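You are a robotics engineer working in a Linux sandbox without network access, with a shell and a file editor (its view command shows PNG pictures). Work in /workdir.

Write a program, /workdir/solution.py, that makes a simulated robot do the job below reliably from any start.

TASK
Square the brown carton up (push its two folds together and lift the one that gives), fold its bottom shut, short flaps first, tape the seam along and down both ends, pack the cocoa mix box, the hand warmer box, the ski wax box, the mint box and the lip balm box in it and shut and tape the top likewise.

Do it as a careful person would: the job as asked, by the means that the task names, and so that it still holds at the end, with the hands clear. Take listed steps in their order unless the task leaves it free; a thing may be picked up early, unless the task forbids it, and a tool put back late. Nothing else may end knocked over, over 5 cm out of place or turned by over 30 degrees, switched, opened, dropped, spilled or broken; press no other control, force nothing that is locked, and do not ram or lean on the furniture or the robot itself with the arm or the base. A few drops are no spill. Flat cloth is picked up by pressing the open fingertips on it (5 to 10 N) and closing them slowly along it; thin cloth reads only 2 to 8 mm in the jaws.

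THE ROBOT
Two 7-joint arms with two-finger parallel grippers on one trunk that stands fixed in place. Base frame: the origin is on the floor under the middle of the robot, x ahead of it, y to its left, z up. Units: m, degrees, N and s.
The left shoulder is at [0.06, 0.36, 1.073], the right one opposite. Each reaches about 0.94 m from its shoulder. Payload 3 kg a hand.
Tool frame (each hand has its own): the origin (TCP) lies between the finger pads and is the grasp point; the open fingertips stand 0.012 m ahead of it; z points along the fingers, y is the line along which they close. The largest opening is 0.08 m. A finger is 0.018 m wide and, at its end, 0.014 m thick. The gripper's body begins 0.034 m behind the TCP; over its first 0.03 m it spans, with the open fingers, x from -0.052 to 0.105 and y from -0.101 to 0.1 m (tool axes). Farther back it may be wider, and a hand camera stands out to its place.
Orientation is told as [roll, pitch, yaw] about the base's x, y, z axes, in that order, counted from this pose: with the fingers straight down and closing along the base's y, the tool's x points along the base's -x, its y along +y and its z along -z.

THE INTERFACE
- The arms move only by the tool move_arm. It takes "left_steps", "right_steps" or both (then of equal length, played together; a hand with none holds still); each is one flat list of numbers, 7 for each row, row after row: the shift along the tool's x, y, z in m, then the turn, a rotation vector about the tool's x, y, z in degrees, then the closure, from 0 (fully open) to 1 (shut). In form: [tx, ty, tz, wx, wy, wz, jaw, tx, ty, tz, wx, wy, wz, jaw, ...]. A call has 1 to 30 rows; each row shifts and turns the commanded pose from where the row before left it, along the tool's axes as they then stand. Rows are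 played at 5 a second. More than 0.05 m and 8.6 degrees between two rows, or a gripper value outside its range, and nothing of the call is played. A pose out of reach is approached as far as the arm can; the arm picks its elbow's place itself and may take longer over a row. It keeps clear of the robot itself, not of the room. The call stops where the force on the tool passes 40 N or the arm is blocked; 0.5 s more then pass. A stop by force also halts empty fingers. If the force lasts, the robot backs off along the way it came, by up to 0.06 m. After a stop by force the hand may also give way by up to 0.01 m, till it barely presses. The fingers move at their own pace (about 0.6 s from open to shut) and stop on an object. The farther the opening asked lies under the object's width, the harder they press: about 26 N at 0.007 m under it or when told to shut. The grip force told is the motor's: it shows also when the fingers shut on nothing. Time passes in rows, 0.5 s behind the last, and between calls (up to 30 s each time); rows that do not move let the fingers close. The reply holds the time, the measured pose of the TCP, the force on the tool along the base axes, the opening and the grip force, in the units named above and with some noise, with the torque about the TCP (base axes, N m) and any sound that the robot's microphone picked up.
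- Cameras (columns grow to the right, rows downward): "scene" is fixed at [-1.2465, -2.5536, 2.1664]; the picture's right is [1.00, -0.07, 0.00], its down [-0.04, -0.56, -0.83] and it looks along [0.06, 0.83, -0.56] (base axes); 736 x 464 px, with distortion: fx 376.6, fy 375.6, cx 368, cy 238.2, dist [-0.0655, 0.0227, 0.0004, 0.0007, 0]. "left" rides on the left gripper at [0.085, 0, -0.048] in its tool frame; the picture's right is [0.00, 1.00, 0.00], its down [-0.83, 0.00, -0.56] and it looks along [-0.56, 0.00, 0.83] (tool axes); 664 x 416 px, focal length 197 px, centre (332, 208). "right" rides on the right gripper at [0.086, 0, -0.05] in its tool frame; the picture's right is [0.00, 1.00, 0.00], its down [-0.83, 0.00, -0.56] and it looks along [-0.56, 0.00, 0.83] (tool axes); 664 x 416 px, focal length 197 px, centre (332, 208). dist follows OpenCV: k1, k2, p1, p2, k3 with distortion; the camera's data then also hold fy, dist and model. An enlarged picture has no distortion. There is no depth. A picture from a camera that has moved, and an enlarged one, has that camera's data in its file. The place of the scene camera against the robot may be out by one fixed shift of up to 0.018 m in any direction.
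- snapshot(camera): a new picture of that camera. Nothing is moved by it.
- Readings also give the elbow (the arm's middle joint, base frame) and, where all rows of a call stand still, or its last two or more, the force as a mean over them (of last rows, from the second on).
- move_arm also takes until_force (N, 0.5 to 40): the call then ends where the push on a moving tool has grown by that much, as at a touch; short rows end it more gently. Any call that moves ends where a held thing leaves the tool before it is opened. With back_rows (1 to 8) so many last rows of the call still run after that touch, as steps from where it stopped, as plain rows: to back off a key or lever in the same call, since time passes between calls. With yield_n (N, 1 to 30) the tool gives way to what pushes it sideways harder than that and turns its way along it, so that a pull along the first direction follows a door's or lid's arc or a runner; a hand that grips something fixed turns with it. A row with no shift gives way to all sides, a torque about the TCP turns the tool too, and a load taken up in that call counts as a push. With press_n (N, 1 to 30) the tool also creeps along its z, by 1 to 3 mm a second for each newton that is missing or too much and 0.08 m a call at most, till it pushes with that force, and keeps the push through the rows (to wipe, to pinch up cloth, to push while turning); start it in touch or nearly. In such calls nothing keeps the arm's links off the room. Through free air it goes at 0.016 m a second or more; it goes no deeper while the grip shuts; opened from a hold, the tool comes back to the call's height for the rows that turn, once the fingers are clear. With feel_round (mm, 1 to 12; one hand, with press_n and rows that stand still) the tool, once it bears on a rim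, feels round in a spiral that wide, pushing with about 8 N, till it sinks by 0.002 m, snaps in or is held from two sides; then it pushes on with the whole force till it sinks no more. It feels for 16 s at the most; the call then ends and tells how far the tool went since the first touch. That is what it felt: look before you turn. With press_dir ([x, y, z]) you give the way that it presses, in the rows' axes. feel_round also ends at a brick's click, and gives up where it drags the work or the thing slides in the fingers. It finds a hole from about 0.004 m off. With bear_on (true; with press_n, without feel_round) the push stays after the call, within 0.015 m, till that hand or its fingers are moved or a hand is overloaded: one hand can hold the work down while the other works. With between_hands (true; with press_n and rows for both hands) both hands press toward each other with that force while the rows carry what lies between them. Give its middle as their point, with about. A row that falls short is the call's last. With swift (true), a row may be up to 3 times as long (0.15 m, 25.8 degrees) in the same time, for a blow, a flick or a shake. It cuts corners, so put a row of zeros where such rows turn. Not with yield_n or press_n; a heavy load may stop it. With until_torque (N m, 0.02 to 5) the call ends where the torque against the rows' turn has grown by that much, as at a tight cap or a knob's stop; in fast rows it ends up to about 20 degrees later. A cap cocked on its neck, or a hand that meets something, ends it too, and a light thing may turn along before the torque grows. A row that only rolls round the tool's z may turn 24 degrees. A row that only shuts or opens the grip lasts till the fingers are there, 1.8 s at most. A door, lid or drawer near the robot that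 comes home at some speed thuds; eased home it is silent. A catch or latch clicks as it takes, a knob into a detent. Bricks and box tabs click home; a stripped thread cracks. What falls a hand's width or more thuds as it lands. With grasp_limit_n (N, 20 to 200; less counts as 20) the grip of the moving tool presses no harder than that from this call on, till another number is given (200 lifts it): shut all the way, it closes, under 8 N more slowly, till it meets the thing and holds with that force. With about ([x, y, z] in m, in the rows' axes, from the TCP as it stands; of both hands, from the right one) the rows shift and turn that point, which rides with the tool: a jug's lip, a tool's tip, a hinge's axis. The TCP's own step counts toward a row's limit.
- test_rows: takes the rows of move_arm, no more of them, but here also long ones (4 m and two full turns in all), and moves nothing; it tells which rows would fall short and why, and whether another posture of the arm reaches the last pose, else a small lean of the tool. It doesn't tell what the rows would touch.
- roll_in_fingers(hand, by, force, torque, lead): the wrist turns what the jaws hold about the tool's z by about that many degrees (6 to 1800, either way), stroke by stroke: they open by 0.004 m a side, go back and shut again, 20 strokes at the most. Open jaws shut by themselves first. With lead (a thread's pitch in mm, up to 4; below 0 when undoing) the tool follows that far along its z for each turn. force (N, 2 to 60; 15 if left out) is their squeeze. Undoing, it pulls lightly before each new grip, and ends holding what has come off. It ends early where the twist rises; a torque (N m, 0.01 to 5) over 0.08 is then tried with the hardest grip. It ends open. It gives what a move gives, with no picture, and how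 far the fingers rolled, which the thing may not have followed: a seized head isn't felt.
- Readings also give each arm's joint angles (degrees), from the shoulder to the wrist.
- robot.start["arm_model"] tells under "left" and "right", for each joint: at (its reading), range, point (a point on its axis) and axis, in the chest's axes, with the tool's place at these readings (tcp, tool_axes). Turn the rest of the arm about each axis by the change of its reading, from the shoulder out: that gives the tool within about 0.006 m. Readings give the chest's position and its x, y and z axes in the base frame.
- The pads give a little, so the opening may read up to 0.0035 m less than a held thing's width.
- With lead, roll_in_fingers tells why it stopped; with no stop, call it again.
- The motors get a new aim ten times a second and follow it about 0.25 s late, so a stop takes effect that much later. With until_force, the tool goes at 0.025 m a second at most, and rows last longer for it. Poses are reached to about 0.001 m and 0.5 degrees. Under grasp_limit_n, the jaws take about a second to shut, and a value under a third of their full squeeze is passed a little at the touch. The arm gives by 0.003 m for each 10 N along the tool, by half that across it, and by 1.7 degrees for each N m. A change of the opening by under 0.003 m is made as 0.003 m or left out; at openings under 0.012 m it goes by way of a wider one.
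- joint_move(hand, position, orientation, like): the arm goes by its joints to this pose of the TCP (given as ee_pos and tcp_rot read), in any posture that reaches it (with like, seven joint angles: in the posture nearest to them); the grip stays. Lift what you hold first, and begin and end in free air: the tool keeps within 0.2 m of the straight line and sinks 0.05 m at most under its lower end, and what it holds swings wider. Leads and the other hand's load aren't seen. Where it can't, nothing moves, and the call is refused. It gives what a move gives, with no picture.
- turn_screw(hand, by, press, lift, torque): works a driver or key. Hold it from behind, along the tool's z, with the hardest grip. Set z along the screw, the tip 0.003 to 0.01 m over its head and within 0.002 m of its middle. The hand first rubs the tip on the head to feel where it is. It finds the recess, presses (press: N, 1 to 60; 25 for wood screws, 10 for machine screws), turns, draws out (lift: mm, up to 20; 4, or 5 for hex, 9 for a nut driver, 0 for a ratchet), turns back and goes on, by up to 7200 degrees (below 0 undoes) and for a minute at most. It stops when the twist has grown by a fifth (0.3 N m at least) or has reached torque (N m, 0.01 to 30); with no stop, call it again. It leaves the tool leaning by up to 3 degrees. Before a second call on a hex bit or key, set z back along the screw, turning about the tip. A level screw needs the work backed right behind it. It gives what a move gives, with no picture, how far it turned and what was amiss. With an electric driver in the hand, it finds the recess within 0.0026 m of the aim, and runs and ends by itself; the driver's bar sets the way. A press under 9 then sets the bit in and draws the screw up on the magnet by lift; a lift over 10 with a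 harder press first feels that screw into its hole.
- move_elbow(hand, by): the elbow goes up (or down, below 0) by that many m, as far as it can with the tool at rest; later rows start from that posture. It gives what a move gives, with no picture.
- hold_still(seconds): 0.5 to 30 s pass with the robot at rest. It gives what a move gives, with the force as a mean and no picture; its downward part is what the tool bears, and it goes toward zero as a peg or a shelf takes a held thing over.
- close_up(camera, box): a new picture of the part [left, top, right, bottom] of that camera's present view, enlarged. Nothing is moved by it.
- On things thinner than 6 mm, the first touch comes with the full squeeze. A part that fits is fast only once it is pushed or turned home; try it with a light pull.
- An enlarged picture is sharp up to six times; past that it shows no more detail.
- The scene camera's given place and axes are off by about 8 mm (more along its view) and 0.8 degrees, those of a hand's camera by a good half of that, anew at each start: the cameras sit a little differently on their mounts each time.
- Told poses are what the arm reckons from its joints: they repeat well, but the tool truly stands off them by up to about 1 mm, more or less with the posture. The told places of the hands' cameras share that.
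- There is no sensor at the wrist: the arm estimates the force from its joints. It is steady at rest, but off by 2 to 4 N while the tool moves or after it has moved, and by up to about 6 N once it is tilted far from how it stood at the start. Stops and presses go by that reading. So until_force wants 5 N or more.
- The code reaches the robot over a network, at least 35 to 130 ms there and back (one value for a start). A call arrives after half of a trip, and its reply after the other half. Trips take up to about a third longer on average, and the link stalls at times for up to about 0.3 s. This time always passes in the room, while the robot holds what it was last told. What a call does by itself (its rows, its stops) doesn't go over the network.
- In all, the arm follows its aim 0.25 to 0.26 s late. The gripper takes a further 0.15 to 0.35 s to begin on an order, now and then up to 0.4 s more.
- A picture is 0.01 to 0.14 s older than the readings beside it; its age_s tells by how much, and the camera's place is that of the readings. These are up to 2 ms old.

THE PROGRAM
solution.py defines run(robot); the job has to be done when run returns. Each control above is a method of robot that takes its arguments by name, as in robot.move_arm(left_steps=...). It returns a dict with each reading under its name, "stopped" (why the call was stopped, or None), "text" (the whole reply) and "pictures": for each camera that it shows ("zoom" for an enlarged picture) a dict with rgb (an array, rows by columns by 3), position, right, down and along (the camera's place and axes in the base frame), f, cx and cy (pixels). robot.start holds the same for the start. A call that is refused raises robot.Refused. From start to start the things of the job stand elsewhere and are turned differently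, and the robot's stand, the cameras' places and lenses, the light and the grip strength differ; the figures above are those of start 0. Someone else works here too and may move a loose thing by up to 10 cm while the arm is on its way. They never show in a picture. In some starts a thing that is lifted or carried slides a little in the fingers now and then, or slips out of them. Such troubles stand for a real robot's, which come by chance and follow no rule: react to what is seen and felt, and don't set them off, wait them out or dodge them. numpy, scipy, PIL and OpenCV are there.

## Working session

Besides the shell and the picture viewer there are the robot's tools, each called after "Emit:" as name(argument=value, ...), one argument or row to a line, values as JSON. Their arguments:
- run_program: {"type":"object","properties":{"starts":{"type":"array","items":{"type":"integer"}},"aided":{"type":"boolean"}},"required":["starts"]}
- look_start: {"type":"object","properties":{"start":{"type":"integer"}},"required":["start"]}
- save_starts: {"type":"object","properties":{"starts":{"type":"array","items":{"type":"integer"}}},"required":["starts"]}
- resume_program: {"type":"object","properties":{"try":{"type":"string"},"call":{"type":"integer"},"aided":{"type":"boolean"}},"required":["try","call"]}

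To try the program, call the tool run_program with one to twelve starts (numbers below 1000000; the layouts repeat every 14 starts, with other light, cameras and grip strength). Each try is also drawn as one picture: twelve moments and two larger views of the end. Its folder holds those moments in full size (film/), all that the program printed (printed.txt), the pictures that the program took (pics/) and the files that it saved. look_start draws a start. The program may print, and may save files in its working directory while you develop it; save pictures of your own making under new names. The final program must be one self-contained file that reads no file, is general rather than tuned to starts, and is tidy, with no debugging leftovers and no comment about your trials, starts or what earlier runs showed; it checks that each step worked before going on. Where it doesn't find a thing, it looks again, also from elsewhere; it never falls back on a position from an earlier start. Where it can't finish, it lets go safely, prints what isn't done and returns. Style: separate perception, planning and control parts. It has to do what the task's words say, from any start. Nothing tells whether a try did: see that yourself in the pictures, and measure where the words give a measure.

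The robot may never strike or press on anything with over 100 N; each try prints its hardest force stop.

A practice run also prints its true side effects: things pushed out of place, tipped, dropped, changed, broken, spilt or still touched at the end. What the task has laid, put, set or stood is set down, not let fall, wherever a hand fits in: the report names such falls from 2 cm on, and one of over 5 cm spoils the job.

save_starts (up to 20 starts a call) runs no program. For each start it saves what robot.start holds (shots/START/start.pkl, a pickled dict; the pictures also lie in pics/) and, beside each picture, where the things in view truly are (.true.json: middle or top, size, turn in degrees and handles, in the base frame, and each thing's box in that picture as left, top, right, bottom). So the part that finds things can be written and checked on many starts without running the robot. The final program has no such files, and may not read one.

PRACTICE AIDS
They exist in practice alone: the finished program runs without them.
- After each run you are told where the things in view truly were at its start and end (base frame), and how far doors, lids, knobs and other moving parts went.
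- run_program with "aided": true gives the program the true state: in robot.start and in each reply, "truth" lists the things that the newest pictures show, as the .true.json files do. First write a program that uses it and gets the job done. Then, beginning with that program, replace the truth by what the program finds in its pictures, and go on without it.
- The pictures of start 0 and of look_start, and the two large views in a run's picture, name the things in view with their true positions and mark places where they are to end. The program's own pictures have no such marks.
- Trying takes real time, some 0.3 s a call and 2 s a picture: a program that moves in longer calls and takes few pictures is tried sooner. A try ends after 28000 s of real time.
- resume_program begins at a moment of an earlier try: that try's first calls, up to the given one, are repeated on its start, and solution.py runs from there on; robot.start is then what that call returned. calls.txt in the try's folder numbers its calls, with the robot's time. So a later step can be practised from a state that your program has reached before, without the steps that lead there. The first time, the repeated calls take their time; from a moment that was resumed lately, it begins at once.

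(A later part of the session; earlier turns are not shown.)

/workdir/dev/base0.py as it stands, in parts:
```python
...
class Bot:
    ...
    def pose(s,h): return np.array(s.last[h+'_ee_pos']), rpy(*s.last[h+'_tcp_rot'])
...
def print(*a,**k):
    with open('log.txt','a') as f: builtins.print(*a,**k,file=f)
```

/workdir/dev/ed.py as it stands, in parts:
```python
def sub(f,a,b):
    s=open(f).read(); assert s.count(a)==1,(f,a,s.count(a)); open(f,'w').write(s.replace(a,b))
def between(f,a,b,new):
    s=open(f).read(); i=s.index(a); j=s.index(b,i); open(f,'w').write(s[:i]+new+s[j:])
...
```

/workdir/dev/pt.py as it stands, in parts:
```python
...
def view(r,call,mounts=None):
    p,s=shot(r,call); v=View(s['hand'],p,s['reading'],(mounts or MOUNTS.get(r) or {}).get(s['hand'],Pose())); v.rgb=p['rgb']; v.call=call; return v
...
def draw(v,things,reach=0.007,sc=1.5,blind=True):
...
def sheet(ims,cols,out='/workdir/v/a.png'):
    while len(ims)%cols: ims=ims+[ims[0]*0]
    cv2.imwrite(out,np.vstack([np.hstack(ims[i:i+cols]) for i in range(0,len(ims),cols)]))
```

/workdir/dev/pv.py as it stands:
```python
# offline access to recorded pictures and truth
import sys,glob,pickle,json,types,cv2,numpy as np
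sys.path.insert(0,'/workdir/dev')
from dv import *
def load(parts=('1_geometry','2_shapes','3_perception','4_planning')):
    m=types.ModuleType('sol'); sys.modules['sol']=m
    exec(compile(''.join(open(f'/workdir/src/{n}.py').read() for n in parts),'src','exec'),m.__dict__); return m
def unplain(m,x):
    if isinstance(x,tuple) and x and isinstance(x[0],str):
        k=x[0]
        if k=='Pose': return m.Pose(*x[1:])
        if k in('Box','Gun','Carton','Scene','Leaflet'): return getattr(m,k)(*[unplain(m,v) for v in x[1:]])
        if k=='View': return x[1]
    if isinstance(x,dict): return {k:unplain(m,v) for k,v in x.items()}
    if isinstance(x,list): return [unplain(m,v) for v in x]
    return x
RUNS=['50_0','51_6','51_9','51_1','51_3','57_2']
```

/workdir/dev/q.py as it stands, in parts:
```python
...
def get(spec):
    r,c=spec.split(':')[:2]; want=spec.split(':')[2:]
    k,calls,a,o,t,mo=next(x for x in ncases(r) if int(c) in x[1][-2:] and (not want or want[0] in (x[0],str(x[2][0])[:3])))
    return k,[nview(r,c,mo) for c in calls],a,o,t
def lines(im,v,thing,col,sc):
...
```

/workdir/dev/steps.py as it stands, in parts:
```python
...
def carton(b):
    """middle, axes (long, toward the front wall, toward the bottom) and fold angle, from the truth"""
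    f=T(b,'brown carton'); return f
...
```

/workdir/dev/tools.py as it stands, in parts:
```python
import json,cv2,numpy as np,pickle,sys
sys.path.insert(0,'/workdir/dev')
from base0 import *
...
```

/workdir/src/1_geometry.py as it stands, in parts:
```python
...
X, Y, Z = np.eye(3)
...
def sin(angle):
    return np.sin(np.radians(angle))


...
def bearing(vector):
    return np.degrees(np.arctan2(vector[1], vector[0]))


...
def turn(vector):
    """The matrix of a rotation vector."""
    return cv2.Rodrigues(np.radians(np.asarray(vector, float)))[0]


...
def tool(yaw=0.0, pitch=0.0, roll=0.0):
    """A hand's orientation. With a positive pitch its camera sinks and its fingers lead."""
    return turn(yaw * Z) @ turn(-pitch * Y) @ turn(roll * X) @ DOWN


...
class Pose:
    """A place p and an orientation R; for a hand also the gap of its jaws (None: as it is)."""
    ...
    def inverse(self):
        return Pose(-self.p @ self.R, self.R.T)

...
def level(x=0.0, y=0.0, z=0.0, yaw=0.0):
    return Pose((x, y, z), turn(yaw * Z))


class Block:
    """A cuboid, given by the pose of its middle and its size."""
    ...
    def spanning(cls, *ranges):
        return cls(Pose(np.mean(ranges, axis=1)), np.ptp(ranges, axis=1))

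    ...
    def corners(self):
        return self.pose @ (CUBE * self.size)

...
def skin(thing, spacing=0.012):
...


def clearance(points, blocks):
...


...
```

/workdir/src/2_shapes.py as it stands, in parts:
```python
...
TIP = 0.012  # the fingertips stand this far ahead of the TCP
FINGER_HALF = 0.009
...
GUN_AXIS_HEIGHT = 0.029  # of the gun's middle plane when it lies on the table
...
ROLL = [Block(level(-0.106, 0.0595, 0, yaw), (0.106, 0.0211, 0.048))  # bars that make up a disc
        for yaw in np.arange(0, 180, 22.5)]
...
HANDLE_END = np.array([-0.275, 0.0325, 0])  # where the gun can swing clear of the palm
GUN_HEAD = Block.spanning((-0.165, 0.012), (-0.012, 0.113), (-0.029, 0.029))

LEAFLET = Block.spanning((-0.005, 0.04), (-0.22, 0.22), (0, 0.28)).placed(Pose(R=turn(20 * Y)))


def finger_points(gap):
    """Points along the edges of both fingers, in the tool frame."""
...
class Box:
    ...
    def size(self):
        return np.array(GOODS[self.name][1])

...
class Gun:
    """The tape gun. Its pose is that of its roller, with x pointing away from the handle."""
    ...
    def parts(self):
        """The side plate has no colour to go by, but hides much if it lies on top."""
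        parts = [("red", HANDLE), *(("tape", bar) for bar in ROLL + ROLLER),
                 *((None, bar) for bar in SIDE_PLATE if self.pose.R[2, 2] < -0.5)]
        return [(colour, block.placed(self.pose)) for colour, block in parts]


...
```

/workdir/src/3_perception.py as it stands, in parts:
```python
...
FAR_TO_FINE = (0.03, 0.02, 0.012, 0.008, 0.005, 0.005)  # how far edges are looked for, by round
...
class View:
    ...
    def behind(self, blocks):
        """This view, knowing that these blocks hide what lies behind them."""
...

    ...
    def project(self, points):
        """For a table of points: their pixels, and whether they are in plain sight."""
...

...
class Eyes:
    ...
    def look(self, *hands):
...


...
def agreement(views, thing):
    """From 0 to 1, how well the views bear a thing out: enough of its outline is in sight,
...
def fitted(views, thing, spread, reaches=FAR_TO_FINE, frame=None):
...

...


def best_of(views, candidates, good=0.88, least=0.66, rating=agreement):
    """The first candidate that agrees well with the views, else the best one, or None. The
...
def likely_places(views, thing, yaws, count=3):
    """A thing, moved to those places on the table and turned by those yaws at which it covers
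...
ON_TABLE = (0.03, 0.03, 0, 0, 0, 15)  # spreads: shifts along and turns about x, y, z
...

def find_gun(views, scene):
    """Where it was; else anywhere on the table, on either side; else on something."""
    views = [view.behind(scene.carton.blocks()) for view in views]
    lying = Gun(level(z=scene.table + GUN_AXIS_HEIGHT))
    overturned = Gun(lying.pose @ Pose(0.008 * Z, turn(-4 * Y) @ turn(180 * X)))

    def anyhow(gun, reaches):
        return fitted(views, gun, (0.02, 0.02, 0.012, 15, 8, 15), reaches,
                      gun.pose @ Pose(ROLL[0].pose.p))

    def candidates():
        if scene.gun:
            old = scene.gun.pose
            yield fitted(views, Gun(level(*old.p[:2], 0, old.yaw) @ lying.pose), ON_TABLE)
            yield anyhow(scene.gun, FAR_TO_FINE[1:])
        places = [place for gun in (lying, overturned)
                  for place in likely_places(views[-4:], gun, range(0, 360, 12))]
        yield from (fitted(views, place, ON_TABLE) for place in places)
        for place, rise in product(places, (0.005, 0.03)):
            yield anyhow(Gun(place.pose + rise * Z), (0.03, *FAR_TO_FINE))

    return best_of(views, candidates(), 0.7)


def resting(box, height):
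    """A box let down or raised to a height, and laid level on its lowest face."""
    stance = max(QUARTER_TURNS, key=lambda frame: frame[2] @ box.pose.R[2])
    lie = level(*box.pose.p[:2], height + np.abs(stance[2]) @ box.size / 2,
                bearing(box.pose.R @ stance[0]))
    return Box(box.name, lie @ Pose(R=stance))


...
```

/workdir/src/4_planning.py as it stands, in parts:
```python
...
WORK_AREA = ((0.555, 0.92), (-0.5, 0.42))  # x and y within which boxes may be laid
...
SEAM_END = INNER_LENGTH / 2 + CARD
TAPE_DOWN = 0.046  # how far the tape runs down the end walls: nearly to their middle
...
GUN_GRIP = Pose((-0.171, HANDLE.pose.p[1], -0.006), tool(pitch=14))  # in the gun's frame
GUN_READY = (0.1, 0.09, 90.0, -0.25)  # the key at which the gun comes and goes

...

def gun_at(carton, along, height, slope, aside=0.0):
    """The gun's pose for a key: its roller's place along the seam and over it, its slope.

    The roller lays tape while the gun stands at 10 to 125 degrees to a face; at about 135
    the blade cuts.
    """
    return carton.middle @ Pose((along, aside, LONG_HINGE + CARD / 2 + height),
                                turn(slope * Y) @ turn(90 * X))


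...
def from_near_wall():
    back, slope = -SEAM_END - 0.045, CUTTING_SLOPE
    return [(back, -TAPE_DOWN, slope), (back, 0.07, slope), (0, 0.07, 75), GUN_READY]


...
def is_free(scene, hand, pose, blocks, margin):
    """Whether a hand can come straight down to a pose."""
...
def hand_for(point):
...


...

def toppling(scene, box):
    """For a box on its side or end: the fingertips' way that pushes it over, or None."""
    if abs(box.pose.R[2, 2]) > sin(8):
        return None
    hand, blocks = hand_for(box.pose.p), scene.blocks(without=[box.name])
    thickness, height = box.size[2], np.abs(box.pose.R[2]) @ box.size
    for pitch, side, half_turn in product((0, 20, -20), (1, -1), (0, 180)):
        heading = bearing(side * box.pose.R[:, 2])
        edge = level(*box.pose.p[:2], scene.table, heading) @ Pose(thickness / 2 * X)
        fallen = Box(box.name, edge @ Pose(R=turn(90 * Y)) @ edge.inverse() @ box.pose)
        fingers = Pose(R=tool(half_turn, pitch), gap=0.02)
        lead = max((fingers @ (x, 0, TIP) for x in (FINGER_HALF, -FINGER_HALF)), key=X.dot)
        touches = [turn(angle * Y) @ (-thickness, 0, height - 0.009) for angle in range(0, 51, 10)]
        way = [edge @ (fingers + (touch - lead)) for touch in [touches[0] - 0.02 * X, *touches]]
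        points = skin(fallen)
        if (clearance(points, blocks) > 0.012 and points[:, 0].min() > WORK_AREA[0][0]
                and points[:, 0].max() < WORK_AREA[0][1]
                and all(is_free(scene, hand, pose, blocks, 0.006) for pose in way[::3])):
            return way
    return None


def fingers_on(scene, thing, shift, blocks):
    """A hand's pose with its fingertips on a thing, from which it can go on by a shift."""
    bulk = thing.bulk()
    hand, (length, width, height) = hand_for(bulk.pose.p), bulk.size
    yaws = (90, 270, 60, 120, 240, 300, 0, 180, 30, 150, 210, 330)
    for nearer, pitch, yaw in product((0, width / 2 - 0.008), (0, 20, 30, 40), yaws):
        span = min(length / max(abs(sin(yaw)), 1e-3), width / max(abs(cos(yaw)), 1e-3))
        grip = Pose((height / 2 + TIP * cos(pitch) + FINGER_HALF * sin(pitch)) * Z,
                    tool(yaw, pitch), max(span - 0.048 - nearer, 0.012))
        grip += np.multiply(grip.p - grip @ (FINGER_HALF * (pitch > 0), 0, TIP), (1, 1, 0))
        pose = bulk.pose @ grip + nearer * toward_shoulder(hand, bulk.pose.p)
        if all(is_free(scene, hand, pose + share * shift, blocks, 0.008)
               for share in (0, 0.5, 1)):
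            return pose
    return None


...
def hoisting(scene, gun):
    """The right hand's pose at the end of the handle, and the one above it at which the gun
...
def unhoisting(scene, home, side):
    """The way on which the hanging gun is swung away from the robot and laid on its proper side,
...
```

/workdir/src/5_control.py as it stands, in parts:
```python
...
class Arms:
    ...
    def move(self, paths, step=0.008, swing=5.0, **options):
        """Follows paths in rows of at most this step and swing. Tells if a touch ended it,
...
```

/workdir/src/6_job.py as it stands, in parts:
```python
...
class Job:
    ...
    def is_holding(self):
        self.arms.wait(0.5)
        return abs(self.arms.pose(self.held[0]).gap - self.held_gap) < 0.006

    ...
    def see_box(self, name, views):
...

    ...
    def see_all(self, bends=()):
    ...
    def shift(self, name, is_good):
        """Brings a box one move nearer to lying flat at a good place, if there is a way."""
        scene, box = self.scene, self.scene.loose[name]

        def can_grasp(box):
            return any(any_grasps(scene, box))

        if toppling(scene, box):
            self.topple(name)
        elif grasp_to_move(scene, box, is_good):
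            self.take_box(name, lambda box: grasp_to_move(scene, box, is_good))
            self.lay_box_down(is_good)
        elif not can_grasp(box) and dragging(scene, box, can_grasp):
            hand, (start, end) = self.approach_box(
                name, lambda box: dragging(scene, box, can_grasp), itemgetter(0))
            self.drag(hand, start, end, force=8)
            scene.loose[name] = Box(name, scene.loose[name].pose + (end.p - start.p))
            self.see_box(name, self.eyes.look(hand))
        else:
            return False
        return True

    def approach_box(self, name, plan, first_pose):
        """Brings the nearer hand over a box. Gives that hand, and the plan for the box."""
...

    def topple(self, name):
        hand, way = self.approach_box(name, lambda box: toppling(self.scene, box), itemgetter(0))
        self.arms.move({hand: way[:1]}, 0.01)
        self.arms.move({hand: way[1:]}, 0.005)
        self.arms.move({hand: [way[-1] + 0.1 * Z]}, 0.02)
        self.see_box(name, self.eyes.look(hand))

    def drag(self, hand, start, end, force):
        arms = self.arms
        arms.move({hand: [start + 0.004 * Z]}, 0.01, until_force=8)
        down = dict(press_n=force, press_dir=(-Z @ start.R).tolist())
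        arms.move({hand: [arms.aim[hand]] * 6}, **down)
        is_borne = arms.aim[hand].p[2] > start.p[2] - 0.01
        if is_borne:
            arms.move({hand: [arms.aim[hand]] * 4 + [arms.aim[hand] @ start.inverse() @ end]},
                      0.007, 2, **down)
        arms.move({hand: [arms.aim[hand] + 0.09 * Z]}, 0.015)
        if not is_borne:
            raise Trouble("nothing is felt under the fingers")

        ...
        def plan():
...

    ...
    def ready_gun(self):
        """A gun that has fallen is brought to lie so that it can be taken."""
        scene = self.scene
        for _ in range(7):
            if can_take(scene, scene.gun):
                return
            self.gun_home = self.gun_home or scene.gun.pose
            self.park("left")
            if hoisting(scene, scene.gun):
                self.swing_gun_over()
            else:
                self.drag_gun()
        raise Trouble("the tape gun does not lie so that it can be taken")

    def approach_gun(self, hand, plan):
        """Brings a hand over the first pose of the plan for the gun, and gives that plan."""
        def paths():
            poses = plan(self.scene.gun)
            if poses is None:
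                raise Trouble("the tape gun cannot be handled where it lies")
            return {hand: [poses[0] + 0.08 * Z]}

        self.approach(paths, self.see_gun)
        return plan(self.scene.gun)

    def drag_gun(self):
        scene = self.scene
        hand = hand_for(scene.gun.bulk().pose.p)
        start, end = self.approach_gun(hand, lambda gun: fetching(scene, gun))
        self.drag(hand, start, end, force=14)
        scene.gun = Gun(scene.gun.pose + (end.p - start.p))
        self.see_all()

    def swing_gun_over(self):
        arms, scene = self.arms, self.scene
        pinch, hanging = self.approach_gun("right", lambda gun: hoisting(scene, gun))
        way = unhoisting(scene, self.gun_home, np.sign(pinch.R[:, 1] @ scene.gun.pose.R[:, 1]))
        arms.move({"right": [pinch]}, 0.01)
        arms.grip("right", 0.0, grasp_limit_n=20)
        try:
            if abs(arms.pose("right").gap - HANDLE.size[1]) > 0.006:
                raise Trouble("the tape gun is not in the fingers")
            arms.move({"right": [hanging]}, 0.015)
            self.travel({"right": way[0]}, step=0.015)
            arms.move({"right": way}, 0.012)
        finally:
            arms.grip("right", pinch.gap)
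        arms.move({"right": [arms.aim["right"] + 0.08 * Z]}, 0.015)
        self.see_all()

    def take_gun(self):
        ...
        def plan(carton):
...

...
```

```bash
cd /workdir; cat dev/ed.py; cat > /tmp/e.py <<'EOF'
import sys; sys.path.insert(0,'/workdir/dev')
from ed import *
sub(P,"GUN_READY = (0.1, 0.09, 90.0, -0.25)  # the key at which the gun comes and goes",
 "GUN_READY = (SEAM_END + 0.03, 0.0, 50.0, -0.17, 40.0)  # the key at which the gun comes and goes")
sub(P,'''def gun_at(carton, along, height, slope, aside=0.0):
    """The gun's pose for a key: its roller's place along the seam and over it, its slope.
''','''def gun_at(carton, along, height, slope, aside=0.0, lean=0.0):
    """The gun's pose for a key: its roller's place along the seam and over it, its slope, and
    how far it is beside the seam and leans over to its side.
''')
sub(P,"turn(slope * Y) @ turn(90 * X))","turn(slope * Y) @ turn((90 - lean) * X))")
sub(P,"return [(back, -TAPE_DOWN, slope), (back, 0.07, slope), (0, 0.07, 75), GUN_READY]",
 "return [(back, -TAPE_DOWN, slope), (back, 0.025, 60), (-SEAM_END, 0.05, 60),\n            (SEAM_END / 2, 0.05, slope, -0.11, 20), GUN_READY]")
# toppling for any thing
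between(P,"def toppling(scene, box):","def fingers_on(",'''def toppling(scene, thing):
    """For a thing that stands on its edge: the fingertips' way that pushes it over, if it can
    be onto its underside; or None."""
    if abs(thing.pose.R[2, 2]) > sin(8):
        return None
    bulk, blocks = thing.bulk(), scene.blocks(without=[thing.name])
    hand, thickness = hand_for(bulk.pose.p), bulk.size[2]
    height = bulk.corners()[:, 2].max() - scene.table
    near_end = min(WORK_AREA[0][0], skin(thing)[:, 0].min())
    for side, pitch, half_turn in product((-1, 1), (0, 20, -20), (0, 180)):
        heading = bearing(side * thing.pose.R[:, 2])
        edge = level(*bulk.pose.p[:2], scene.table, heading) @ Pose(thickness / 2 * X)
        fallen = replace(thing, pose=edge @ Pose(R=turn(90 * Y)) @ edge.inverse() @ thing.pose)
        fingers = Pose(R=tool(half_turn, pitch), gap=0.02)
        lead = max((fingers @ (x, 0, TIP) for x in (FINGER_HALF, -FINGER_HALF)), key=X.dot)
        touches = [turn(angle * Y) @ (-thickness, 0, height - 0.009) for angle in range(0, 51, 10)]
        way = [edge @ (fingers + (touch - lead)) for touch in [touches[0] - 0.02 * X, *touches]]
        points = skin(fallen)
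        if (clearance(points, blocks) > 0.012 and points[:, 0].min() > WORK_AREA[0][0]
                and points[:, 0].max() < WORK_AREA[0][1]
                and all(is_free(scene, hand, pose, blocks, 0.006) for pose in way[::3])):
            return way
    return None


''') if 0 else None
EOF
python3 /tmp/e.py; sed -n '/^def hand_blocks/,/^class Gun/p' src/2_shapes.py; sed -n '/^def tool/,/^class Pose/p;/^def clearance/,/^def first_hit/p' src/1_geometry.py; head -30 dev/t7.py
```

```text
def sub(f,a,b):
    s=open(f).read(); assert s.count(a)==1,(f,a,s.count(a)); open(f,'w').write(s.replace(a,b))
def between(f,a,b,new):
    s=open(f).read(); i=s.index(a); j=s.index(b,i); open(f,'w').write(s[:i]+new+s[j:])
G,S,V,P,C,J=['/workdir/src/'+n+'.py' for n in ('1_geometry','2_shapes','3_perception','4_planning','5_control','6_job')]
def hand_blocks(pose):
    tip, root = (0.01, (-0.001, 0.017), (-0.008, TIP + 0.001)), (0.012, (0, 0.03), (-0.04, -0.008))
    fingers = [Block.spanning((-half, half), side * (pose.gap / 2 + np.array(across)), along)
               for side in (1, -1) for half, across, along in (tip, root)]
    return [block.placed(pose) for block in fingers + [block for block, _ in PALM]]


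def hand_pose(reading, hand):
    angles = Rotation.from_euler("xyz", reading[hand + "_tcp_rot"], degrees=True)
    return Pose(reading[hand + "_ee_pos"], angles.as_matrix() @ DOWN,
                min(reading[hand + "_grip_width"], FULL_GAP))


def hand_points(pose):
    return pose @ np.vstack([finger_points(pose.gap), palm_points()])


@dataclass(frozen=True)
class Box:
    """One of the goods. Its pose is that of its middle, with x along its length."""
    name: str
    pose: Pose

    @property
    def size(self):
        return np.array(GOODS[self.name][1])

    def lies_flat(self):
        return abs(self.pose.R[2, 2]) > cos(8)

    def upright(self):
        """Its pose if it lay quite flat, with z up."""
        return level(*self.pose.p, self.pose.yaw)

    def blocks(self):
        return [Block(self.pose, self.size)]

    def bulk(self):
        """The level block on which fingers can bear."""
        return Block(self.upright(), self.size)

    def parts(self):
        return [(GOODS[self.name][0], self.blocks()[0])]


@dataclass(frozen=True)
class Gun:
def tool(yaw=0.0, pitch=0.0, roll=0.0):
    """A hand's orientation. With a positive pitch its camera sinks and its fingers lead."""
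    return turn(yaw * Z) @ turn(-pitch * Y) @ turn(roll * X) @ DOWN


def swing_and_twist(orientation):
    """A hand's orientation as a tilt from straight down and a turn about its fingers."""
    axis = np.cross(-Z, orientation[:, 2])
    length = np.linalg.norm(axis)
    swing = axis / max(length, 1e-9) * bearing((-orientation[2, 2], length))
    return swing, bearing((turn(-swing) @ orientation @ DOWN)[:, 0])


class Pose:
def clearance(points, blocks):
    return min((block.distance(points).min() for block in blocks), default=np.inf)


def first_hit(eye, rays, blocks):
from pv import *
m=load(('1_geometry','2_shapes'))
def feats(rgb,white):
    c=(rgb+4.0)/white; c=c/c.max(-1,keepdims=True); h=cv2.cvtColor(c.astype(np.float32).reshape(-1,1,3),cv2.COLOR_RGB2HSV).reshape(-1,3); return (h[:,0]+60)%360-60,h[:,1],rgb.max(-1)
for r in RUNS:
    D=dev(r); case=[c for c in D['cases'] if c[0]=='things'][-1]; sc=unplain(m,case[3]); calls=unplain(m,case[1])
    for hand in('left','right'):
        S={}; W=[]
        for call in calls:
            p,s=shot(r,call)
            if s['hand']!=hand: continue
            def px(P):
                d=(P-p['position'])@np.c_[p['right'],p['down'],p['along']]; u=(d[:,:2]/d[:,2:]*p['f']+(p['cx'],p['cy'])).round().astype(int); ok=(d[:,2]>0.05)&(u[:,0]>0)&(u[:,0]<663)&(u[:,1]>0)&(u[:,1]<262); return p['rgb'][u[ok,1],u[ok,0]].astype(float)
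            rng=np.random.default_rng(0); W.append(px(np.c_[rng.uniform(0.55,0.92,300),rng.uniform(-0.6,0.6,300),np.full(300,0.74)]))
            things={m.GOODS[n][0]:b.blocks()[0] for n,b in sc.loose.items()}; things['handle']=m.HANDLE.placed(sc.gun.pose); things['brown']=m.Block(sc.carton.middle,(0.24,0.35,0.001)); things['roll']=m.Block(sc.gun.pose@m.Pose(m.ROLL_CENTRE+(0,0.046,0.02)),(0.02,0.004,0.004)); things['hub']=m.Block(sc.gun.pose@m.Pose(m.ROLL_CENTRE+(0,0,0.024)),(0.04,0.04,0.001))
            for k,b in things.items(): S.setdefault(k,[]).append(px(b.pose@(rng.uniform(-.4,.4,(200,3))*b.size)))
        W=np.vstack(W); w=np.median(W/W.mean(1,keepdims=True),0); out=f"{r} {hand[0]} w{np.round(w,2)} v{np.median(W):.0f}"
        for k,v in S.items():
            v=np.vstack(v)
            if len(v)<20: continue
            h,s,V=feats(v,w); ok=s>0.3; out+=f" {k[:3]} {np.percentile(h[ok],15):.0f}:{np.percentile(h[ok],85):.0f} s{np.median(s[ok])*100:.0f}"
        print(out)
```

```bash
cd /workdir; cat > /tmp/e.py <<'EOF'
import sys; sys.path.insert(0,'/workdir/dev')
from ed import *
between(P,"def toppling(scene, box):","def fingers_on(",'''def toppling(scene, thing):
    """For a thing that stands on its edge: the fingertips' way that pushes it over, if possible
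    onto its underside; or None."""
    if abs(thing.pose.R[2, 2]) > sin(8):
        return None
    middle, thickness = thing.bulk().pose.p, thing.bulk().size[2]
    hand, blocks = hand_for(middle), scene.blocks(without=[thing.name])
    height = min(2 * (middle[2] - scene.table) - 0.009, 0.09)
    for pitch, side, half_turn in product((0, 20, -20), (-1, 1), (0, 180)):
        heading = bearing(side * thing.pose.R[:, 2])
        edge = level(*middle[:2], scene.table, heading) @ Pose(thickness / 2 * X)
        fallen = replace(thing, pose=edge @ Pose(R=turn(90 * Y)) @ edge.inverse() @ thing.pose)
        fingers = Pose(R=tool(half_turn, pitch), gap=0.02)
        lead = max((fingers @ (x, 0, TIP) for x in (FINGER_HALF, -FINGER_HALF)), key=X.dot)
        touches = [turn(angle * Y) @ (-thickness, 0, height) for angle in range(0, 51, 10)]
        way = [edge @ (fingers + (touch - lead)) for touch in [touches[0] - 0.02 * X, *touches]]
        ahead = fallen.bulk().corners()[:, 0]
        if (clearance(skin(fallen), blocks) > 0.012
                and WORK_AREA[0][0] < ahead.min() and ahead.max() < WORK_AREA[0][1]
                and all(is_free(scene, hand, pose, blocks, 0.006) for pose in way[::3])):
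            return way
    return None


''')
sub(S,'''GUN_HEAD = Block.spanning((-0.165, 0.012), (-0.012, 0.113), (-0.029, 0.029))
''','''GUN_HEAD = Block.spanning((-0.165, 0.012), (-0.012, 0.113), (-0.029, 0.029))
GUN_STANCES = [  # on its side plate, as it should lie; overturned; three ways on its edge
    Pose(height * Z, turn(pitch * Y) @ turn(roll * X)) for height, pitch, roll in (
        (GUN_AXIS_HEIGHT, 0, 0), (0.037, -4, 180), (0.146, -21, -90), (0.012, -6.5, 90),
        (0.02, 45, -90))]
''')
sub(S,'''        """The side plate has no colour to go by, but hides much if it lies on top."""''','''        """The side plate has no colour to go by, but hides much unless it lies underneath."""''')
sub(S,"if self.pose.R[2, 2] < -0.5)]","if self.pose.R[2, 2] < 0.5)]")
between(V,"def find_gun(views, scene):","def resting(",'''def find_gun(views, scene):
    """Where it was; else anywhere on the table, in any stance; else on something."""
    views = [view.behind(scene.carton.blocks()) for view in views]
    stances = [stance + scene.table * Z for stance in GUN_STANCES]

    def anyhow(gun, reaches):
        return fitted(views, gun, (0.02, 0.02, 0.012, 15, 8, 15), reaches,
                      gun.pose @ Pose(ROLL[0].pose.p))

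    def as_before():
        old = scene.gun.pose
        yield fitted(views, Gun(level(*old.p[:2], 0, old.yaw) @ stances[0]), ON_TABLE)
        yield anyhow(scene.gun, FAR_TO_FINE[1:])

    def elsewhere():
        places = []
        for stance in stances:
            for place in likely_places(views[-4:], Gun(stance), range(0, 360, 12)):
                places.append(place)
                yield fitted(views, place, ON_TABLE)
        for place, rise in product(places[:6], (0.005, 0.03)):
            yield anyhow(Gun(place.pose + rise * Z), (0.03, *FAR_TO_FINE))

    return ((scene.gun and best_of(views, as_before(), 0.7, 0.7))
            or best_of(views, elsewhere(), 0.88 if scene.gun else 0.7))


''')
between(J,"    def topple(self, name):","    def drag(self,",'''    def push_over(self, hand, way):
        self.arms.move({hand: way[:1]}, 0.01)
        self.arms.move({hand: way[1:]}, 0.005)
        self.arms.move({hand: [way[-1] + 0.1 * Z]}, 0.02)

''')
sub(J,'''            self.topple(name)
''','''            hand, way = self.approach_box(name, lambda box: toppling(scene, box), itemgetter(0))
            self.push_over(hand, way)
            self.see_box(name, self.eyes.look(hand))
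''')
sub(J,'''            if hoisting(scene, scene.gun):
                self.swing_gun_over()
            else:
                self.drag_gun()
''','''            hand = hand_for(scene.gun.bulk().pose.p)
            if toppling(scene, scene.gun):
                self.push_over(hand, self.approach_gun(hand, toppling))
            elif hoisting(scene, scene.gun):
                self.swing_gun_over(*self.approach_gun("right", hoisting))
            else:
                start, end = self.approach_gun(hand, fetching)
                self.drag(hand, start, end, force=14)
                scene.gun = Gun(scene.gun.pose + (end.p - start.p))
            self.see_all()
''')
between(J,"    def drag_gun(self):","        way = unhoisting(",'''    def swing_gun_over(self, pinch, hanging):
        arms, scene = self.arms, self.scene
''')
sub(J,'''        arms.move({"right": [arms.aim["right"] + 0.08 * Z]}, 0.015)
        self.see_all()
''','''        arms.move({"right": [arms.aim["right"] + 0.08 * Z]}, 0.015)
''')
sub(J,"poses = plan(self.scene.gun)","poses = plan(self.scene, self.scene.gun)")
sub(J,"return plan(self.scene.gun)","return plan(self.scene, self.scene.gun)")
sub(J,"return abs(self.arms.pose(self.held[0]).gap - self.held_gap) < 0.006","return -0.006 < self.arms.pose(self.held[0]).gap - self.held_gap < 0.009")
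EOF
python3 /tmp/e.py; cat dev/r.py; grep -n "def load" -A12 dev/pv.py; sed -n '/^def changed/,/^def fitted/p' src/3_perception.py
```

```text
# batch replay (new format): r.py kind[,kind] run ... ; prints those that are off
from q import *
def fix(c): return c and replace(c,flaps=np.r_[c.flaps[:4],90.0*(c.flaps[4:]>45)]) if c.stance=='standing' else c
if __name__=='__main__':
    kinds=sys.argv[1].split(','); T=0; n=bad=0; ags=[]
    for r in sys.argv[2:]:
        r,_,rng=r.partition(':'); lo,hi=map(int,rng.split('-')) if rng else (0,9999); held=None
        for k,calls,a,o,t,mo in ncases(r):
            if k=='held' and o is not None: v=nview(r,calls[-1],mo); hh='right' if isinstance(o,Gun) else v.hand; held=hh,replace(o,pose=hand_pose(v.shot['reading'],hh).inverse()@o.pose)
            if k not in kinds or not lo<=calls[-1]<=hi: continue
            V=[nview(r,c,mo) for c in calls]
            if k!='held' and held and 0.015<V[-1].shot['reading'][held[0]+'_grip_width']<0.056 and V[-1].shot['reading'][held[0]+'_grasp_force']>10:
                V=[v.behind([b.placed(hand_pose(v.shot['reading'],held[0])) for b in held[1].blocks()]) for v in V]
            if k in('carton','there'): a[0].carton=fix(a[0].carton); a[0].instead=[fix(c) for c in a[0].instead]
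            t0=time.process_time(); f=globals()[FIND[k]](V,*a); dt=time.process_time()-t0; T+=dt; n+=1
            if k=='there':
                if not f: print(r,calls,'not there'); bad+=1
                continue
            S=next((x for x in a if isinstance(x,Scene)),None)
            ag=f and agreement([v.behind(S.blocks(without=[f.name])) for v in V] if S else V,f); ags.append(ag or 0)
            off=f is None or (t is not None and (f.pose.apart(t.pose)[0]>0.004 or (k=='carton' and np.abs(f.flaps-t.flaps)[:4].max()>10)))
            if off or dt>4 or os.environ.get('ALL'): bad+=off; print(r,calls[-2:],len(calls),k,t and err(f,t),f and f'ag{ag:.2f}',f'{dt:.1f}s',f and k=='carton' and np.round(f.flaps[:4]),flush=True)
    print(n,'cases',bad,'off',f'{T:.0f}s','ag',np.sort(ags).round(2)[:12])
5:def load(parts=('1_geometry','2_shapes','3_perception','4_planning')):
6-    m=types.ModuleType('sol'); sys.modules['sol']=m
7-    exec(compile(''.join(open(f'/workdir/src/{n}.py').read() for n in parts),'src','exec'),m.__dict__); return m
8-def unplain(m,x):
9-    if isinstance(x,tuple) and x and isinstance(x[0],str):
10-        k=x[0]
11-        if k=='Pose': return m.Pose(*x[1:])
12-        if k in('Box','Gun','Carton','Scene','Leaflet'): return getattr(m,k)(*[unplain(m,v) for v in x[1:]])
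13-        if k=='View': return x[1]
14-    if isinstance(x,dict): return {k:unplain(m,v) for k,v in x.items()}
15-    if isinstance(x,list): return [unplain(m,v) for v in x]
16-    return x
17-RUNS=['50_0','51_6','51_9','51_1','51_3','57_2']
def changed(thing, change, frame=None):
    """A thing shifted and turned, along the axes of a frame or else about its own place. For
    the carton, further numbers change its skew and its upper flaps."""
    frame = frame or Pose(thing.pose.p)
    pose = frame @ Pose(change[:3], turn(change[3:6])) @ frame.inverse() @ thing.pose
    if len(change) == 6:
        return replace(thing, pose=pose)
    return replace(thing, pose=pose, skew=thing.skew + change[6],
                   flaps=thing.flaps + np.pad(change[7:], (0, 4)))


def fitted(views, thing, spread, reaches=FAR_TO_FINE, frame=None):
```

```bash
cd /workdir/dev; (timeout 500 python3 r.py gun 77_24:350-375 77_25:170-192 77_28:175-190 77_28:365-380 77_35:145-200 77_35:260-272 77_27:100-196 > /tmp/a.txt 2>&1 &  timeout 500 python3 r.py gun,held 75_15 75_16 75_18 75_19 > /tmp/b.txt 2>&1; wait); cut -c1-130 /tmp/a.txt | head -40; cut -c1-130 /tmp/b.txt | head -30
```

```text
77_24 [358, 359] 2 gun NONE None 6.5s None
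77_24 [361, 362] 2 gun None None 6.0s None
77_24 [364, 365] 4 gun NONE None 11.7s None
77_24 [367, 368] 6 gun NONE None 12.2s None
77_24 [370, 371] 8 gun NONE None 14.6s None
77_24 [373] 1 gun NONE None 3.4s None
77_25 [175, 176] 2 gun None None 6.5s None
77_25 [178, 179] 2 gun None None 6.9s None
77_25 [181, 182] 4 gun None ag0.73 12.8s False
77_25 [184, 185] 6 gun None None 14.4s None
77_25 [187, 188] 8 gun None None 15.9s None
77_25 [190] 1 gun None None 3.3s None
77_28 [180, 181] 2 gun NONE None 6.3s None
77_28 [183, 184] 2 gun None None 6.8s None
77_28 [186, 187] 4 gun 1.1,2.3,-19.5 yaw-0.2 ag0.79 12.2s False
77_28 [365, 366] 2 gun None None 6.0s None
77_28 [372] 1 gun 48.4,168.2,-37.3 yaw8.9 ag0.78 3.1s False
77_28 [374] 1 gun 100.4,325.7,-29.3 yaw-3.5 ag0.80 3.2s False
77_28 [379] 1 gun 51.8,171.8,-37.3 yaw6.6 ag0.82 2.6s False
77_35 [151, 152] 2 gun 4.6,-1.5,1.0 yaw-0.0 ag0.83 5.0s False
77_35 [154] 1 gun -3.2,0.7,-14.2 yaw-0.4 ag0.96 0.1s False
77_35 [164, 165] 2 gun 3.3,1.2,-8.9 yaw-0.8 ag0.78 0.1s False
77_35 [167] 1 gun -5.8,1.3,-7.7 yaw-1.2 ag0.96 0.1s False
77_35 [177, 178] 2 gun 9.0,-0.9,-9.2 yaw0.3 ag0.76 0.1s False
77_35 [180] 1 gun -6.0,0.6,-9.5 yaw-1.2 ag0.95 0.1s False
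77_35 [190, 191] 2 gun 7.1,-1.7,-9.3 yaw2.1 ag0.85 0.1s False
77_35 [197] 1 gun -9.7,-12.3,-7.8 yaw0.0 ag0.83 0.0s False
77_35 [199] 1 gun 40.3,12.3,-5.8 yaw8.0 ag0.77 2.7s False
77_35 [267, 268] 2 gun None ag0.41 5.3s False
77_27 [108, 109] 2 gun None ag0.70 6.5s False
77_27 [111] 1 gun 4.1,3.7,-1.8 yaw3.7 ag0.85 0.1s False
77_27 [121, 122] 2 gun -1.0,1.0,0.4 yaw0.5 ag0.70 6.1s False
77_27 [124] 1 gun -2.5,-0.4,-5.5 yaw-0.0 ag0.86 0.1s False
77_27 [134, 135] 2 gun -3.0,1.1,-3.6 yaw-0.0 ag0.93 0.1s False
77_27 [141] 1 gun -7.3,-8.9,5.7 yaw-1.5 ag0.81 0.1s False
42 cases 31 off 190s ag [0. 0. 0. 0. 0. 0. 0. 0. 0. 0. 0. 0.]
75_16 [11, 12] 8 gun None None 15.0s None
75_16 [417] 1 gun 3.5,2.0,-0.4 yaw0.3 ag0.78 0.0s False
75_18 [140] 1 gun 5.2,1.1,-0.1 yaw0.2 ag0.81 0.0s False
75_18 [152] 1 held 2.1,3.7,1.7 yaw-0.0 ag0.77 0.0s False
75_18 [195] 1 gun 5.2,-0.7,-0.1 yaw-0.3 ag0.80 0.0s False
75_18 [381] 1 gun 5.4,-0.6,-0.1 yaw-0.4 ag0.81 0.0s False
75_18 [433] 1 gun 6.1,0.9,-0.1 yaw0.2 ag0.80 0.0s False
60 cases 7 off 23s ag [0.   0.71 0.73 0.74 0.75 0.76 0.76 0.76 0.77 0.77 0.78 0.78]
```

```bash
cd /workdir/dev; sed -n '/^def /,$p' q.py | cut -c1-220 | head -60; sed -n '/^def agreement/,/^def changed/p' ../src/3_perception.py
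```

```text
def folder(r):
    a,b=r.split('_'); return f'/workdir/runs/{int(a):03d}_start{b}/'
_D={}
def data(r):
    if r not in _D: _D[r]=pickle.load(open(folder(r)+'dev.pkl','rb'))
    return _D[r]
def nview(r,call,mounts):
    s=next(s for s in data(r)['shots'] if s['call']==call); rgb=cv2.imread(folder(r)+f's{call:03d}.png')[:,:,::-1].copy()
    v=View(s['hand'],{**s['pic'],'rgb':rgb},s['reading'],mounts[s['hand']]); v.rgb=rgb; v.call=call; v.shot=s; return v
def ncases(r):
    for k,calls,a,o,t,mo in data(r)['cases']: yield k,calls,unplain(m,a),unplain(m,o),unplain(m,t),unplain(m,mo)
FIND=dict(flat='find_flat_carton',carton='find_carton',there='is_there',box='find_box',gun='find_gun',held='find_held',calib='calibrated')
def get(spec):
    r,c=spec.split(':')[:2]; want=spec.split(':')[2:]
    k,calls,a,o,t,mo=next(x for x in ncases(r) if int(c) in x[1][-2:] and (not want or want[0] in (x[0],str(x[2][0])[:3])))
    return k,[nview(r,c,mo) for c in calls],a,o,t
def lines(im,v,thing,col,sc):
    for _,b in thing.parts():
        P=b.corners(); L=v.camera.inverse()@P
        for i in range(8):
            for j in range(i+1,8):
                if bin(i^j).count('1')==1 and min(L[i,2],L[j,2])>0.01:
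                    p,q=[(L[k,:2]*v.focus/L[k,2]+v.centre+0.5)*sc-0.5 for k in (i,j)]
                    cv2.line(im,*[tuple(np.round((np.array(im.shape[1::-1])-1-x)*8).astype(int).tolist()) for x in (p,q)],col,1,cv2.LINE_AA,3)
    return im
if __name__=='__main__':
    ims=[]; sc=float(os.environ.get('SC',1.3))
    for spec in sys.argv[1:]:
        k,V,a,o,t=get(spec); t0=time.time(); f=globals()[FIND[k]](V,*a)
        if k=='there': print('there',f); f=fitted(V,a[0].carton,ON_TABLE); o=None
        print(spec,k,'now',f and (f.pose.p*1000).round(),'vs run',o and err(f,o),'vs true',t and err(f,t),'ag',f and round(agreement(V,f),2),f'{time.time()-t0:.1f}s')
        for v in V[-2:]:
            im=draw(v,[f],sc=sc,blind=False)
            if k=='held': lines(im,v,a[0],(255,255,0),sc)
            ims.append(im)
    sheet(ims,2 if len(ims)>1 else 1)
def agreement(views, thing):
    """From 0 to 1, how well the views bear a thing out: enough of its outline is in sight,
    it lies on edges, and most of it has its colour."""
    outlines = [Outline(view, thing.parts(), 0.006) for view in views]
    count = sum(len(outline.numbers) for outline in outlines)
    confirmed = sum(outline.confirmed.sum() for outline in outlines)
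    coloured = sum((outline.inside > -0.1).sum() for outline in outlines)
    in_sight = max(len(outline.numbers) / outline.whole for outline in outlines)
    return confirmed / (count + 2) * min(coloured / (0.72 * count + 1), 1) * min(in_sight / 0.4, 1)


def close_agreement(views, thing):
    """The share of a thing's outline that lies right on an edge of its colour. Seen from
    near by and against the room, edges alone prove little."""
    outlines = [Outline(view, thing.parts(), 0.002) for view in views]
    borne_out = np.concatenate([outline.confirmed * (outline.inside > 0.3) for outline in outlines])
    return borne_out.sum() / (len(borne_out) + 1)


def changed(thing, change, frame=None):
```

```bash
cd /workdir/dev; cat > t8.py <<'EOF'
from q import *
ims=[]
for spec in sys.argv[1:]:
    k,V,a,o,t=get(spec+':gun'); sc=a[0]
    V=[v.behind(sc.carton.blocks()) for v in V]; best=[]
    for i,st in enumerate(GUN_STANCES):
        for p in likely_places(V[-4:],Gun(st+sc.table*Z),range(0,360,12)):
            f=fitted(V,p,ON_TABLE); g=fitted(V,f,(0.02,0.02,0.012,15,8,15),FAR_TO_FINE,f.pose@Pose(ROLL[0].pose.p))
            print(i,(p.pose.p*1000).round(),round(p.pose.yaw),'%.2f'%agreement(V,f),(g.pose.p*1000).round(),g.pose.R[2].round(2),'%.2f'%agreement(V,g)); best.append((agreement(V,g)+(i>1)*0.2,f,g))
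    _,f,g=max(best,key=lambda b:b[0]); v=V[-1]
    im=draw(v,[g],sc=4,blind=False); lines(im,v,f,(255,255,0),4)
    u=(np.array([664,416])-v.project(g.bulk().pose.p[None,None])[0][0,0])*4; x,y=np.clip(u.astype(int),300,None); ims.append(im[y-300:y+300,x-300:x+300])
sheet(ims,len(ims))
EOF
python3 t8.py 77_24:359 77_24:365 | head -30; ls -t ../v | head -2
```

```text
0 [ 851. -310.  769.] 180 0.27 [ 854. -305.  745.] [-0.15  0.24  0.96] 0.17
0 [ 767. -298.  769.] 180 0.20 [ 764. -266.  756.] [-0.16  0.05  0.99] 0.14
0 [ 731. -232.  769.] 168 0.20 [ 740. -208.  778.] [-0.02 -0.11  0.99] 0.20
1 [ 822. -313.  777.] 168 0.27 [ 809. -342.  777.] [-0.02 -0.05 -1.  ] 0.33
1 [ 732. -357.  777.] 180 0.22 [ 731. -352.  783.] [-0.13 -0.32 -0.94] 0.28
1 [ 780. -357.  777.] 180 0.21 [ 743. -341.  780.] [-0.19 -0.46 -0.87] 0.40
2 [ 756. -328.  886.] 180 0.54 [ 728. -337.  899.] [ 0.23 -0.97 -0.07] 0.47
2 [ 711. -355.  886.] -168 0.59 [ 681. -344.  875.] [ 0.08 -0.99 -0.14] 0.73
2 [ 876. -328.  886.] 180 0.17 [ 864. -311.  891.] [ 0.19 -0.98  0.05] 0.36
3 [ 764. -328.  752.] 180 0.32 [ 757. -319.  757.] [0.14 0.99 0.08] 0.39
3 [ 848. -328.  752.] 180 0.33 [ 830. -314.  740.] [-0.09  0.99 -0.05] 0.35
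3 [ 716. -328.  752.] 180 0.24 [ 665. -332.  813.] [0.56 0.81 0.15] 0.82
4 [ 958. -311.  760.] 12 0.42 [ 935. -309.  738.] [-0.85 -0.46  0.25] 0.80
4 [1081. -284.  760.] 24 0.29 [1103. -261.  757.] [-0.68 -0.73 -0.04] 0.29
4 [ 653. -235.  760.] 144 0.24 [ 594. -305.  802.] [-0.58 -0.81 -0.08] 0.42
0 [ 797. -337.  769.] 144 0.16 [ 794. -343.  795.] [ 0.1  -0.18  0.98] 0.21
0 [ 861. -343.  769.] 132 0.18 [ 805. -342.  794.] [ 0.08 -0.16  0.98] 0.21
0 [ 767. -304.  769.] 168 0.18 [ 705. -301.  788.] [-0.18 -0.25  0.95] 0.20
1 [ 844. -349.  777.] 120 0.22 [ 812. -337.  780.] [ 0.06 -0.15 -0.99] 0.20
1 [ 787. -351.  777.] 132 0.17 [ 754. -328.  799.] [ 0.15 -0.12 -0.98] 0.19
1 [ 736. -356.  777.] 144 0.23 [ 732. -349.  781.] [ 0.06 -0.12 -0.99] 0.22
2 [ 720. -328.  886.] 180 0.24 [ 671. -352.  906.] [ 0.15 -0.97 -0.21] 0.39
2 [ 755. -408.  886.] 156 0.10 [ 733. -355.  865.] [ 0.24 -0.96  0.15] 0.09
2 [ 747. -337.  886.] 168 0.17 [ 668. -307.  909.] [ 0.12 -0.99  0.12] 0.37
3 [ 827. -356.  752.] 132 0.17 [ 796. -329.  787.] [ 0.31  0.93 -0.21] 0.19
3 [ 755. -343.  752.] 168 0.22 [ 723. -330.  799.] [ 0.51  0.85 -0.11] 0.34
3 [ 764. -328.  752.] 180 0.14 [ 741. -337.  776.] [ 0.19  0.98 -0.02] 0.19
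4 [ 702. -311.  760.] 168 0.31 [ 666. -330.  807.] [-0.42 -0.88 -0.21] 0.72
4 [ 750. -323.  760.] 168 0.27 [ 720. -332.  805.] [-0.53 -0.85 -0.08] 0.24
4 [1078. -311.  760.] 12 0.20 [1090. -300.  759.] [-0.75 -0.64  0.15] 0.25
a.png
lay.png
```

View /workdir/v/a.png

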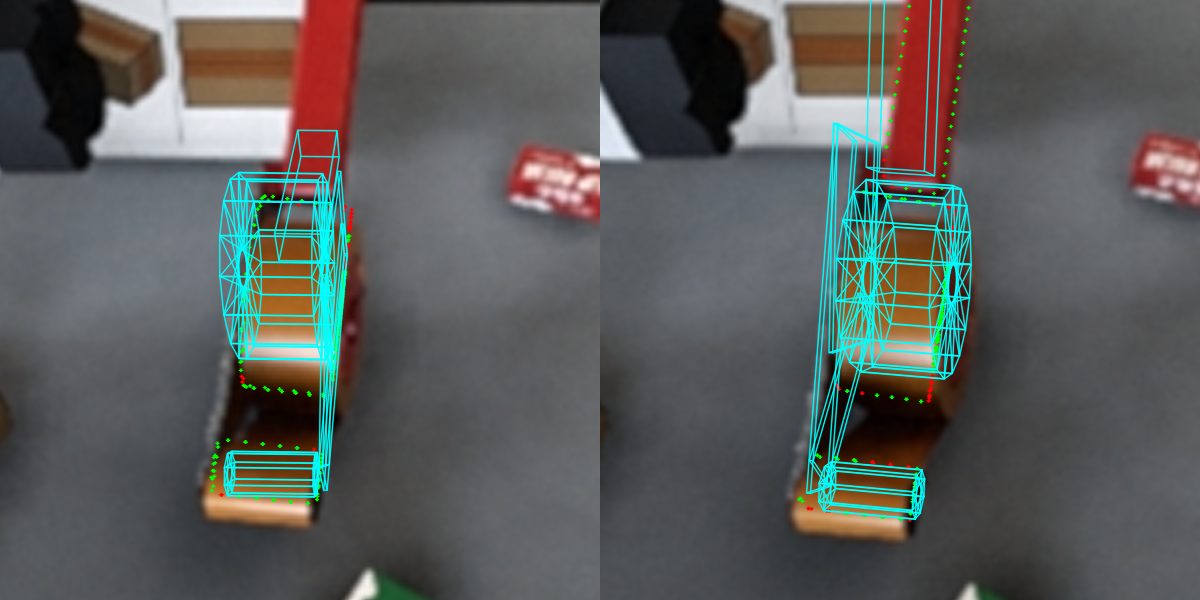

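```bash
cd /workdir; grep "PROBE lies" runs/077_start2[458]/log.txt | grep -v "tilt': \(0\|17\)" | cut -c1-260
```

```text
runs/077_start24/log.txt:PROBE lies {'name': 'red tape gun', 'centre': [0.809, -0.342, 0.817], 'size': [0.307, 0.125, 0.058], 'yaw': 174.0, 'tilt': 90, 'foot_top_z': [0.695, 0.94], 'handles': [[0.885, -0.35, 0.873]]}
runs/077_start25/log.txt:PROBE lies {'name': 'red tape gun', 'centre': [1.04, -0.171, 0.793], 'size': [0.307, 0.125, 0.058], 'yaw': 101.0, 'tilt': 56, 'foot_top_z': [0.681, 0.905], 'handles': [[1.068, -0.26, 0.777]]}
runs/077_start28/log.txt:PROBE lies {'name': 'red tape gun', 'centre': [0.82, -0.098, 0.789], 'size': [0.307, 0.125, 0.058], 'yaw': -95.0, 'tilt': 90, 'foot_top_z': [0.676, 0.903], 'handles': [[0.829, -0.005, 0.772]]}
```

```bash
cd /workdir/dev; sed -i 's/(0.02, 45, -90))\]/(0.061, 25.5, -90))]/' ../src/2_shapes.py; python3 t8.py 77_24:359 77_24:365 | grep "^4"; python3 t8.py 77_28:369 77_28:372 77_28:377 | awk '$NF>0.6'
```

```text
4 [ 668. -340.  801.] 180 0.81 [ 661. -332.  820.] [-0.37 -0.92 -0.16] 0.79
4 [ 624. -296.  801.] 168 0.35 [ 593. -326.  828.] [-0.36 -0.93 -0.11] 0.42
4 [1172. -352.  801.] 0 0.17 [1186. -328.  802.] [-0.47 -0.88  0.08] 0.17
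4 [ 668. -352.  801.] 180 0.75 [ 664. -330.  810.] [-0.4  -0.89 -0.21] 0.72
4 [ 624. -296.  801.] 168 0.78 [ 663. -330.  811.] [-0.4  -0.89 -0.21] 0.71
4 [1014. -265.  801.] 24 0.28 [1025. -257.  798.] [-0.46 -0.88  0.08] 0.25
1 [ 947. -220.  777.] -72 0.71 [ 931. -220.  774.] [ 0.01 -0.07 -1.  ] 0.74
2 [ 811. -215.  886.] -96 0.96 [ 809. -211.  887.] [ 0.37 -0.93  0.03] 0.96
2 [ 825. -207.  886.] -48 0.39 [ 840. -195.  882.] [ 0.42 -0.89 -0.18] 0.62
3 [796. -28. 752.] 96 0.78 [808. -93. 799.] [ 0.39  0.92 -0.09] 0.85
3 [812. -23. 752.] 72 0.80 [807. -83. 802.] [ 0.44  0.89 -0.09] 0.95
4 [ 804. -279.  801.] -84 0.52 [ 857. -324.  807.] [-0.42 -0.9   0.13] 0.62
1 [ 947. -220.  777.] -72 0.69 [ 929. -219.  775.] [ 0.01 -0.07 -1.  ] 0.77
2 [ 811. -215.  886.] -96 0.97 [ 810. -211.  885.] [ 0.37 -0.93  0.04] 0.98Traceback (most recent call last):
  File "/workdir/dev/t8.py", line 13, in <module>
    sheet(ims,len(ims))
    ~~~~~^^^^^^^^^^^^^^
  File "/workdir/dev/pt.py", line 28, in sheet
    cv2.imwrite(out,np.vstack([np.hstack(ims[i:i+cols]) for i in range(0,len(ims),cols)]))
                               ~~~~~~~~~^^^^^^^^^^^^^^^
    return _nx.concatenate(arrs, 1, dtype=dtype, casting=casting)
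           ~~~~~~~~~~~~~~~^^^^^^^^^^^^^^^^^^^^^^^^^^^^^^^^^^^^^^^
ValueError: all the input array dimensions except for the concatenation axis must match exactly, but along dimension 0, the array at index 0 has size 600 and the array at index 1 has size 224
```

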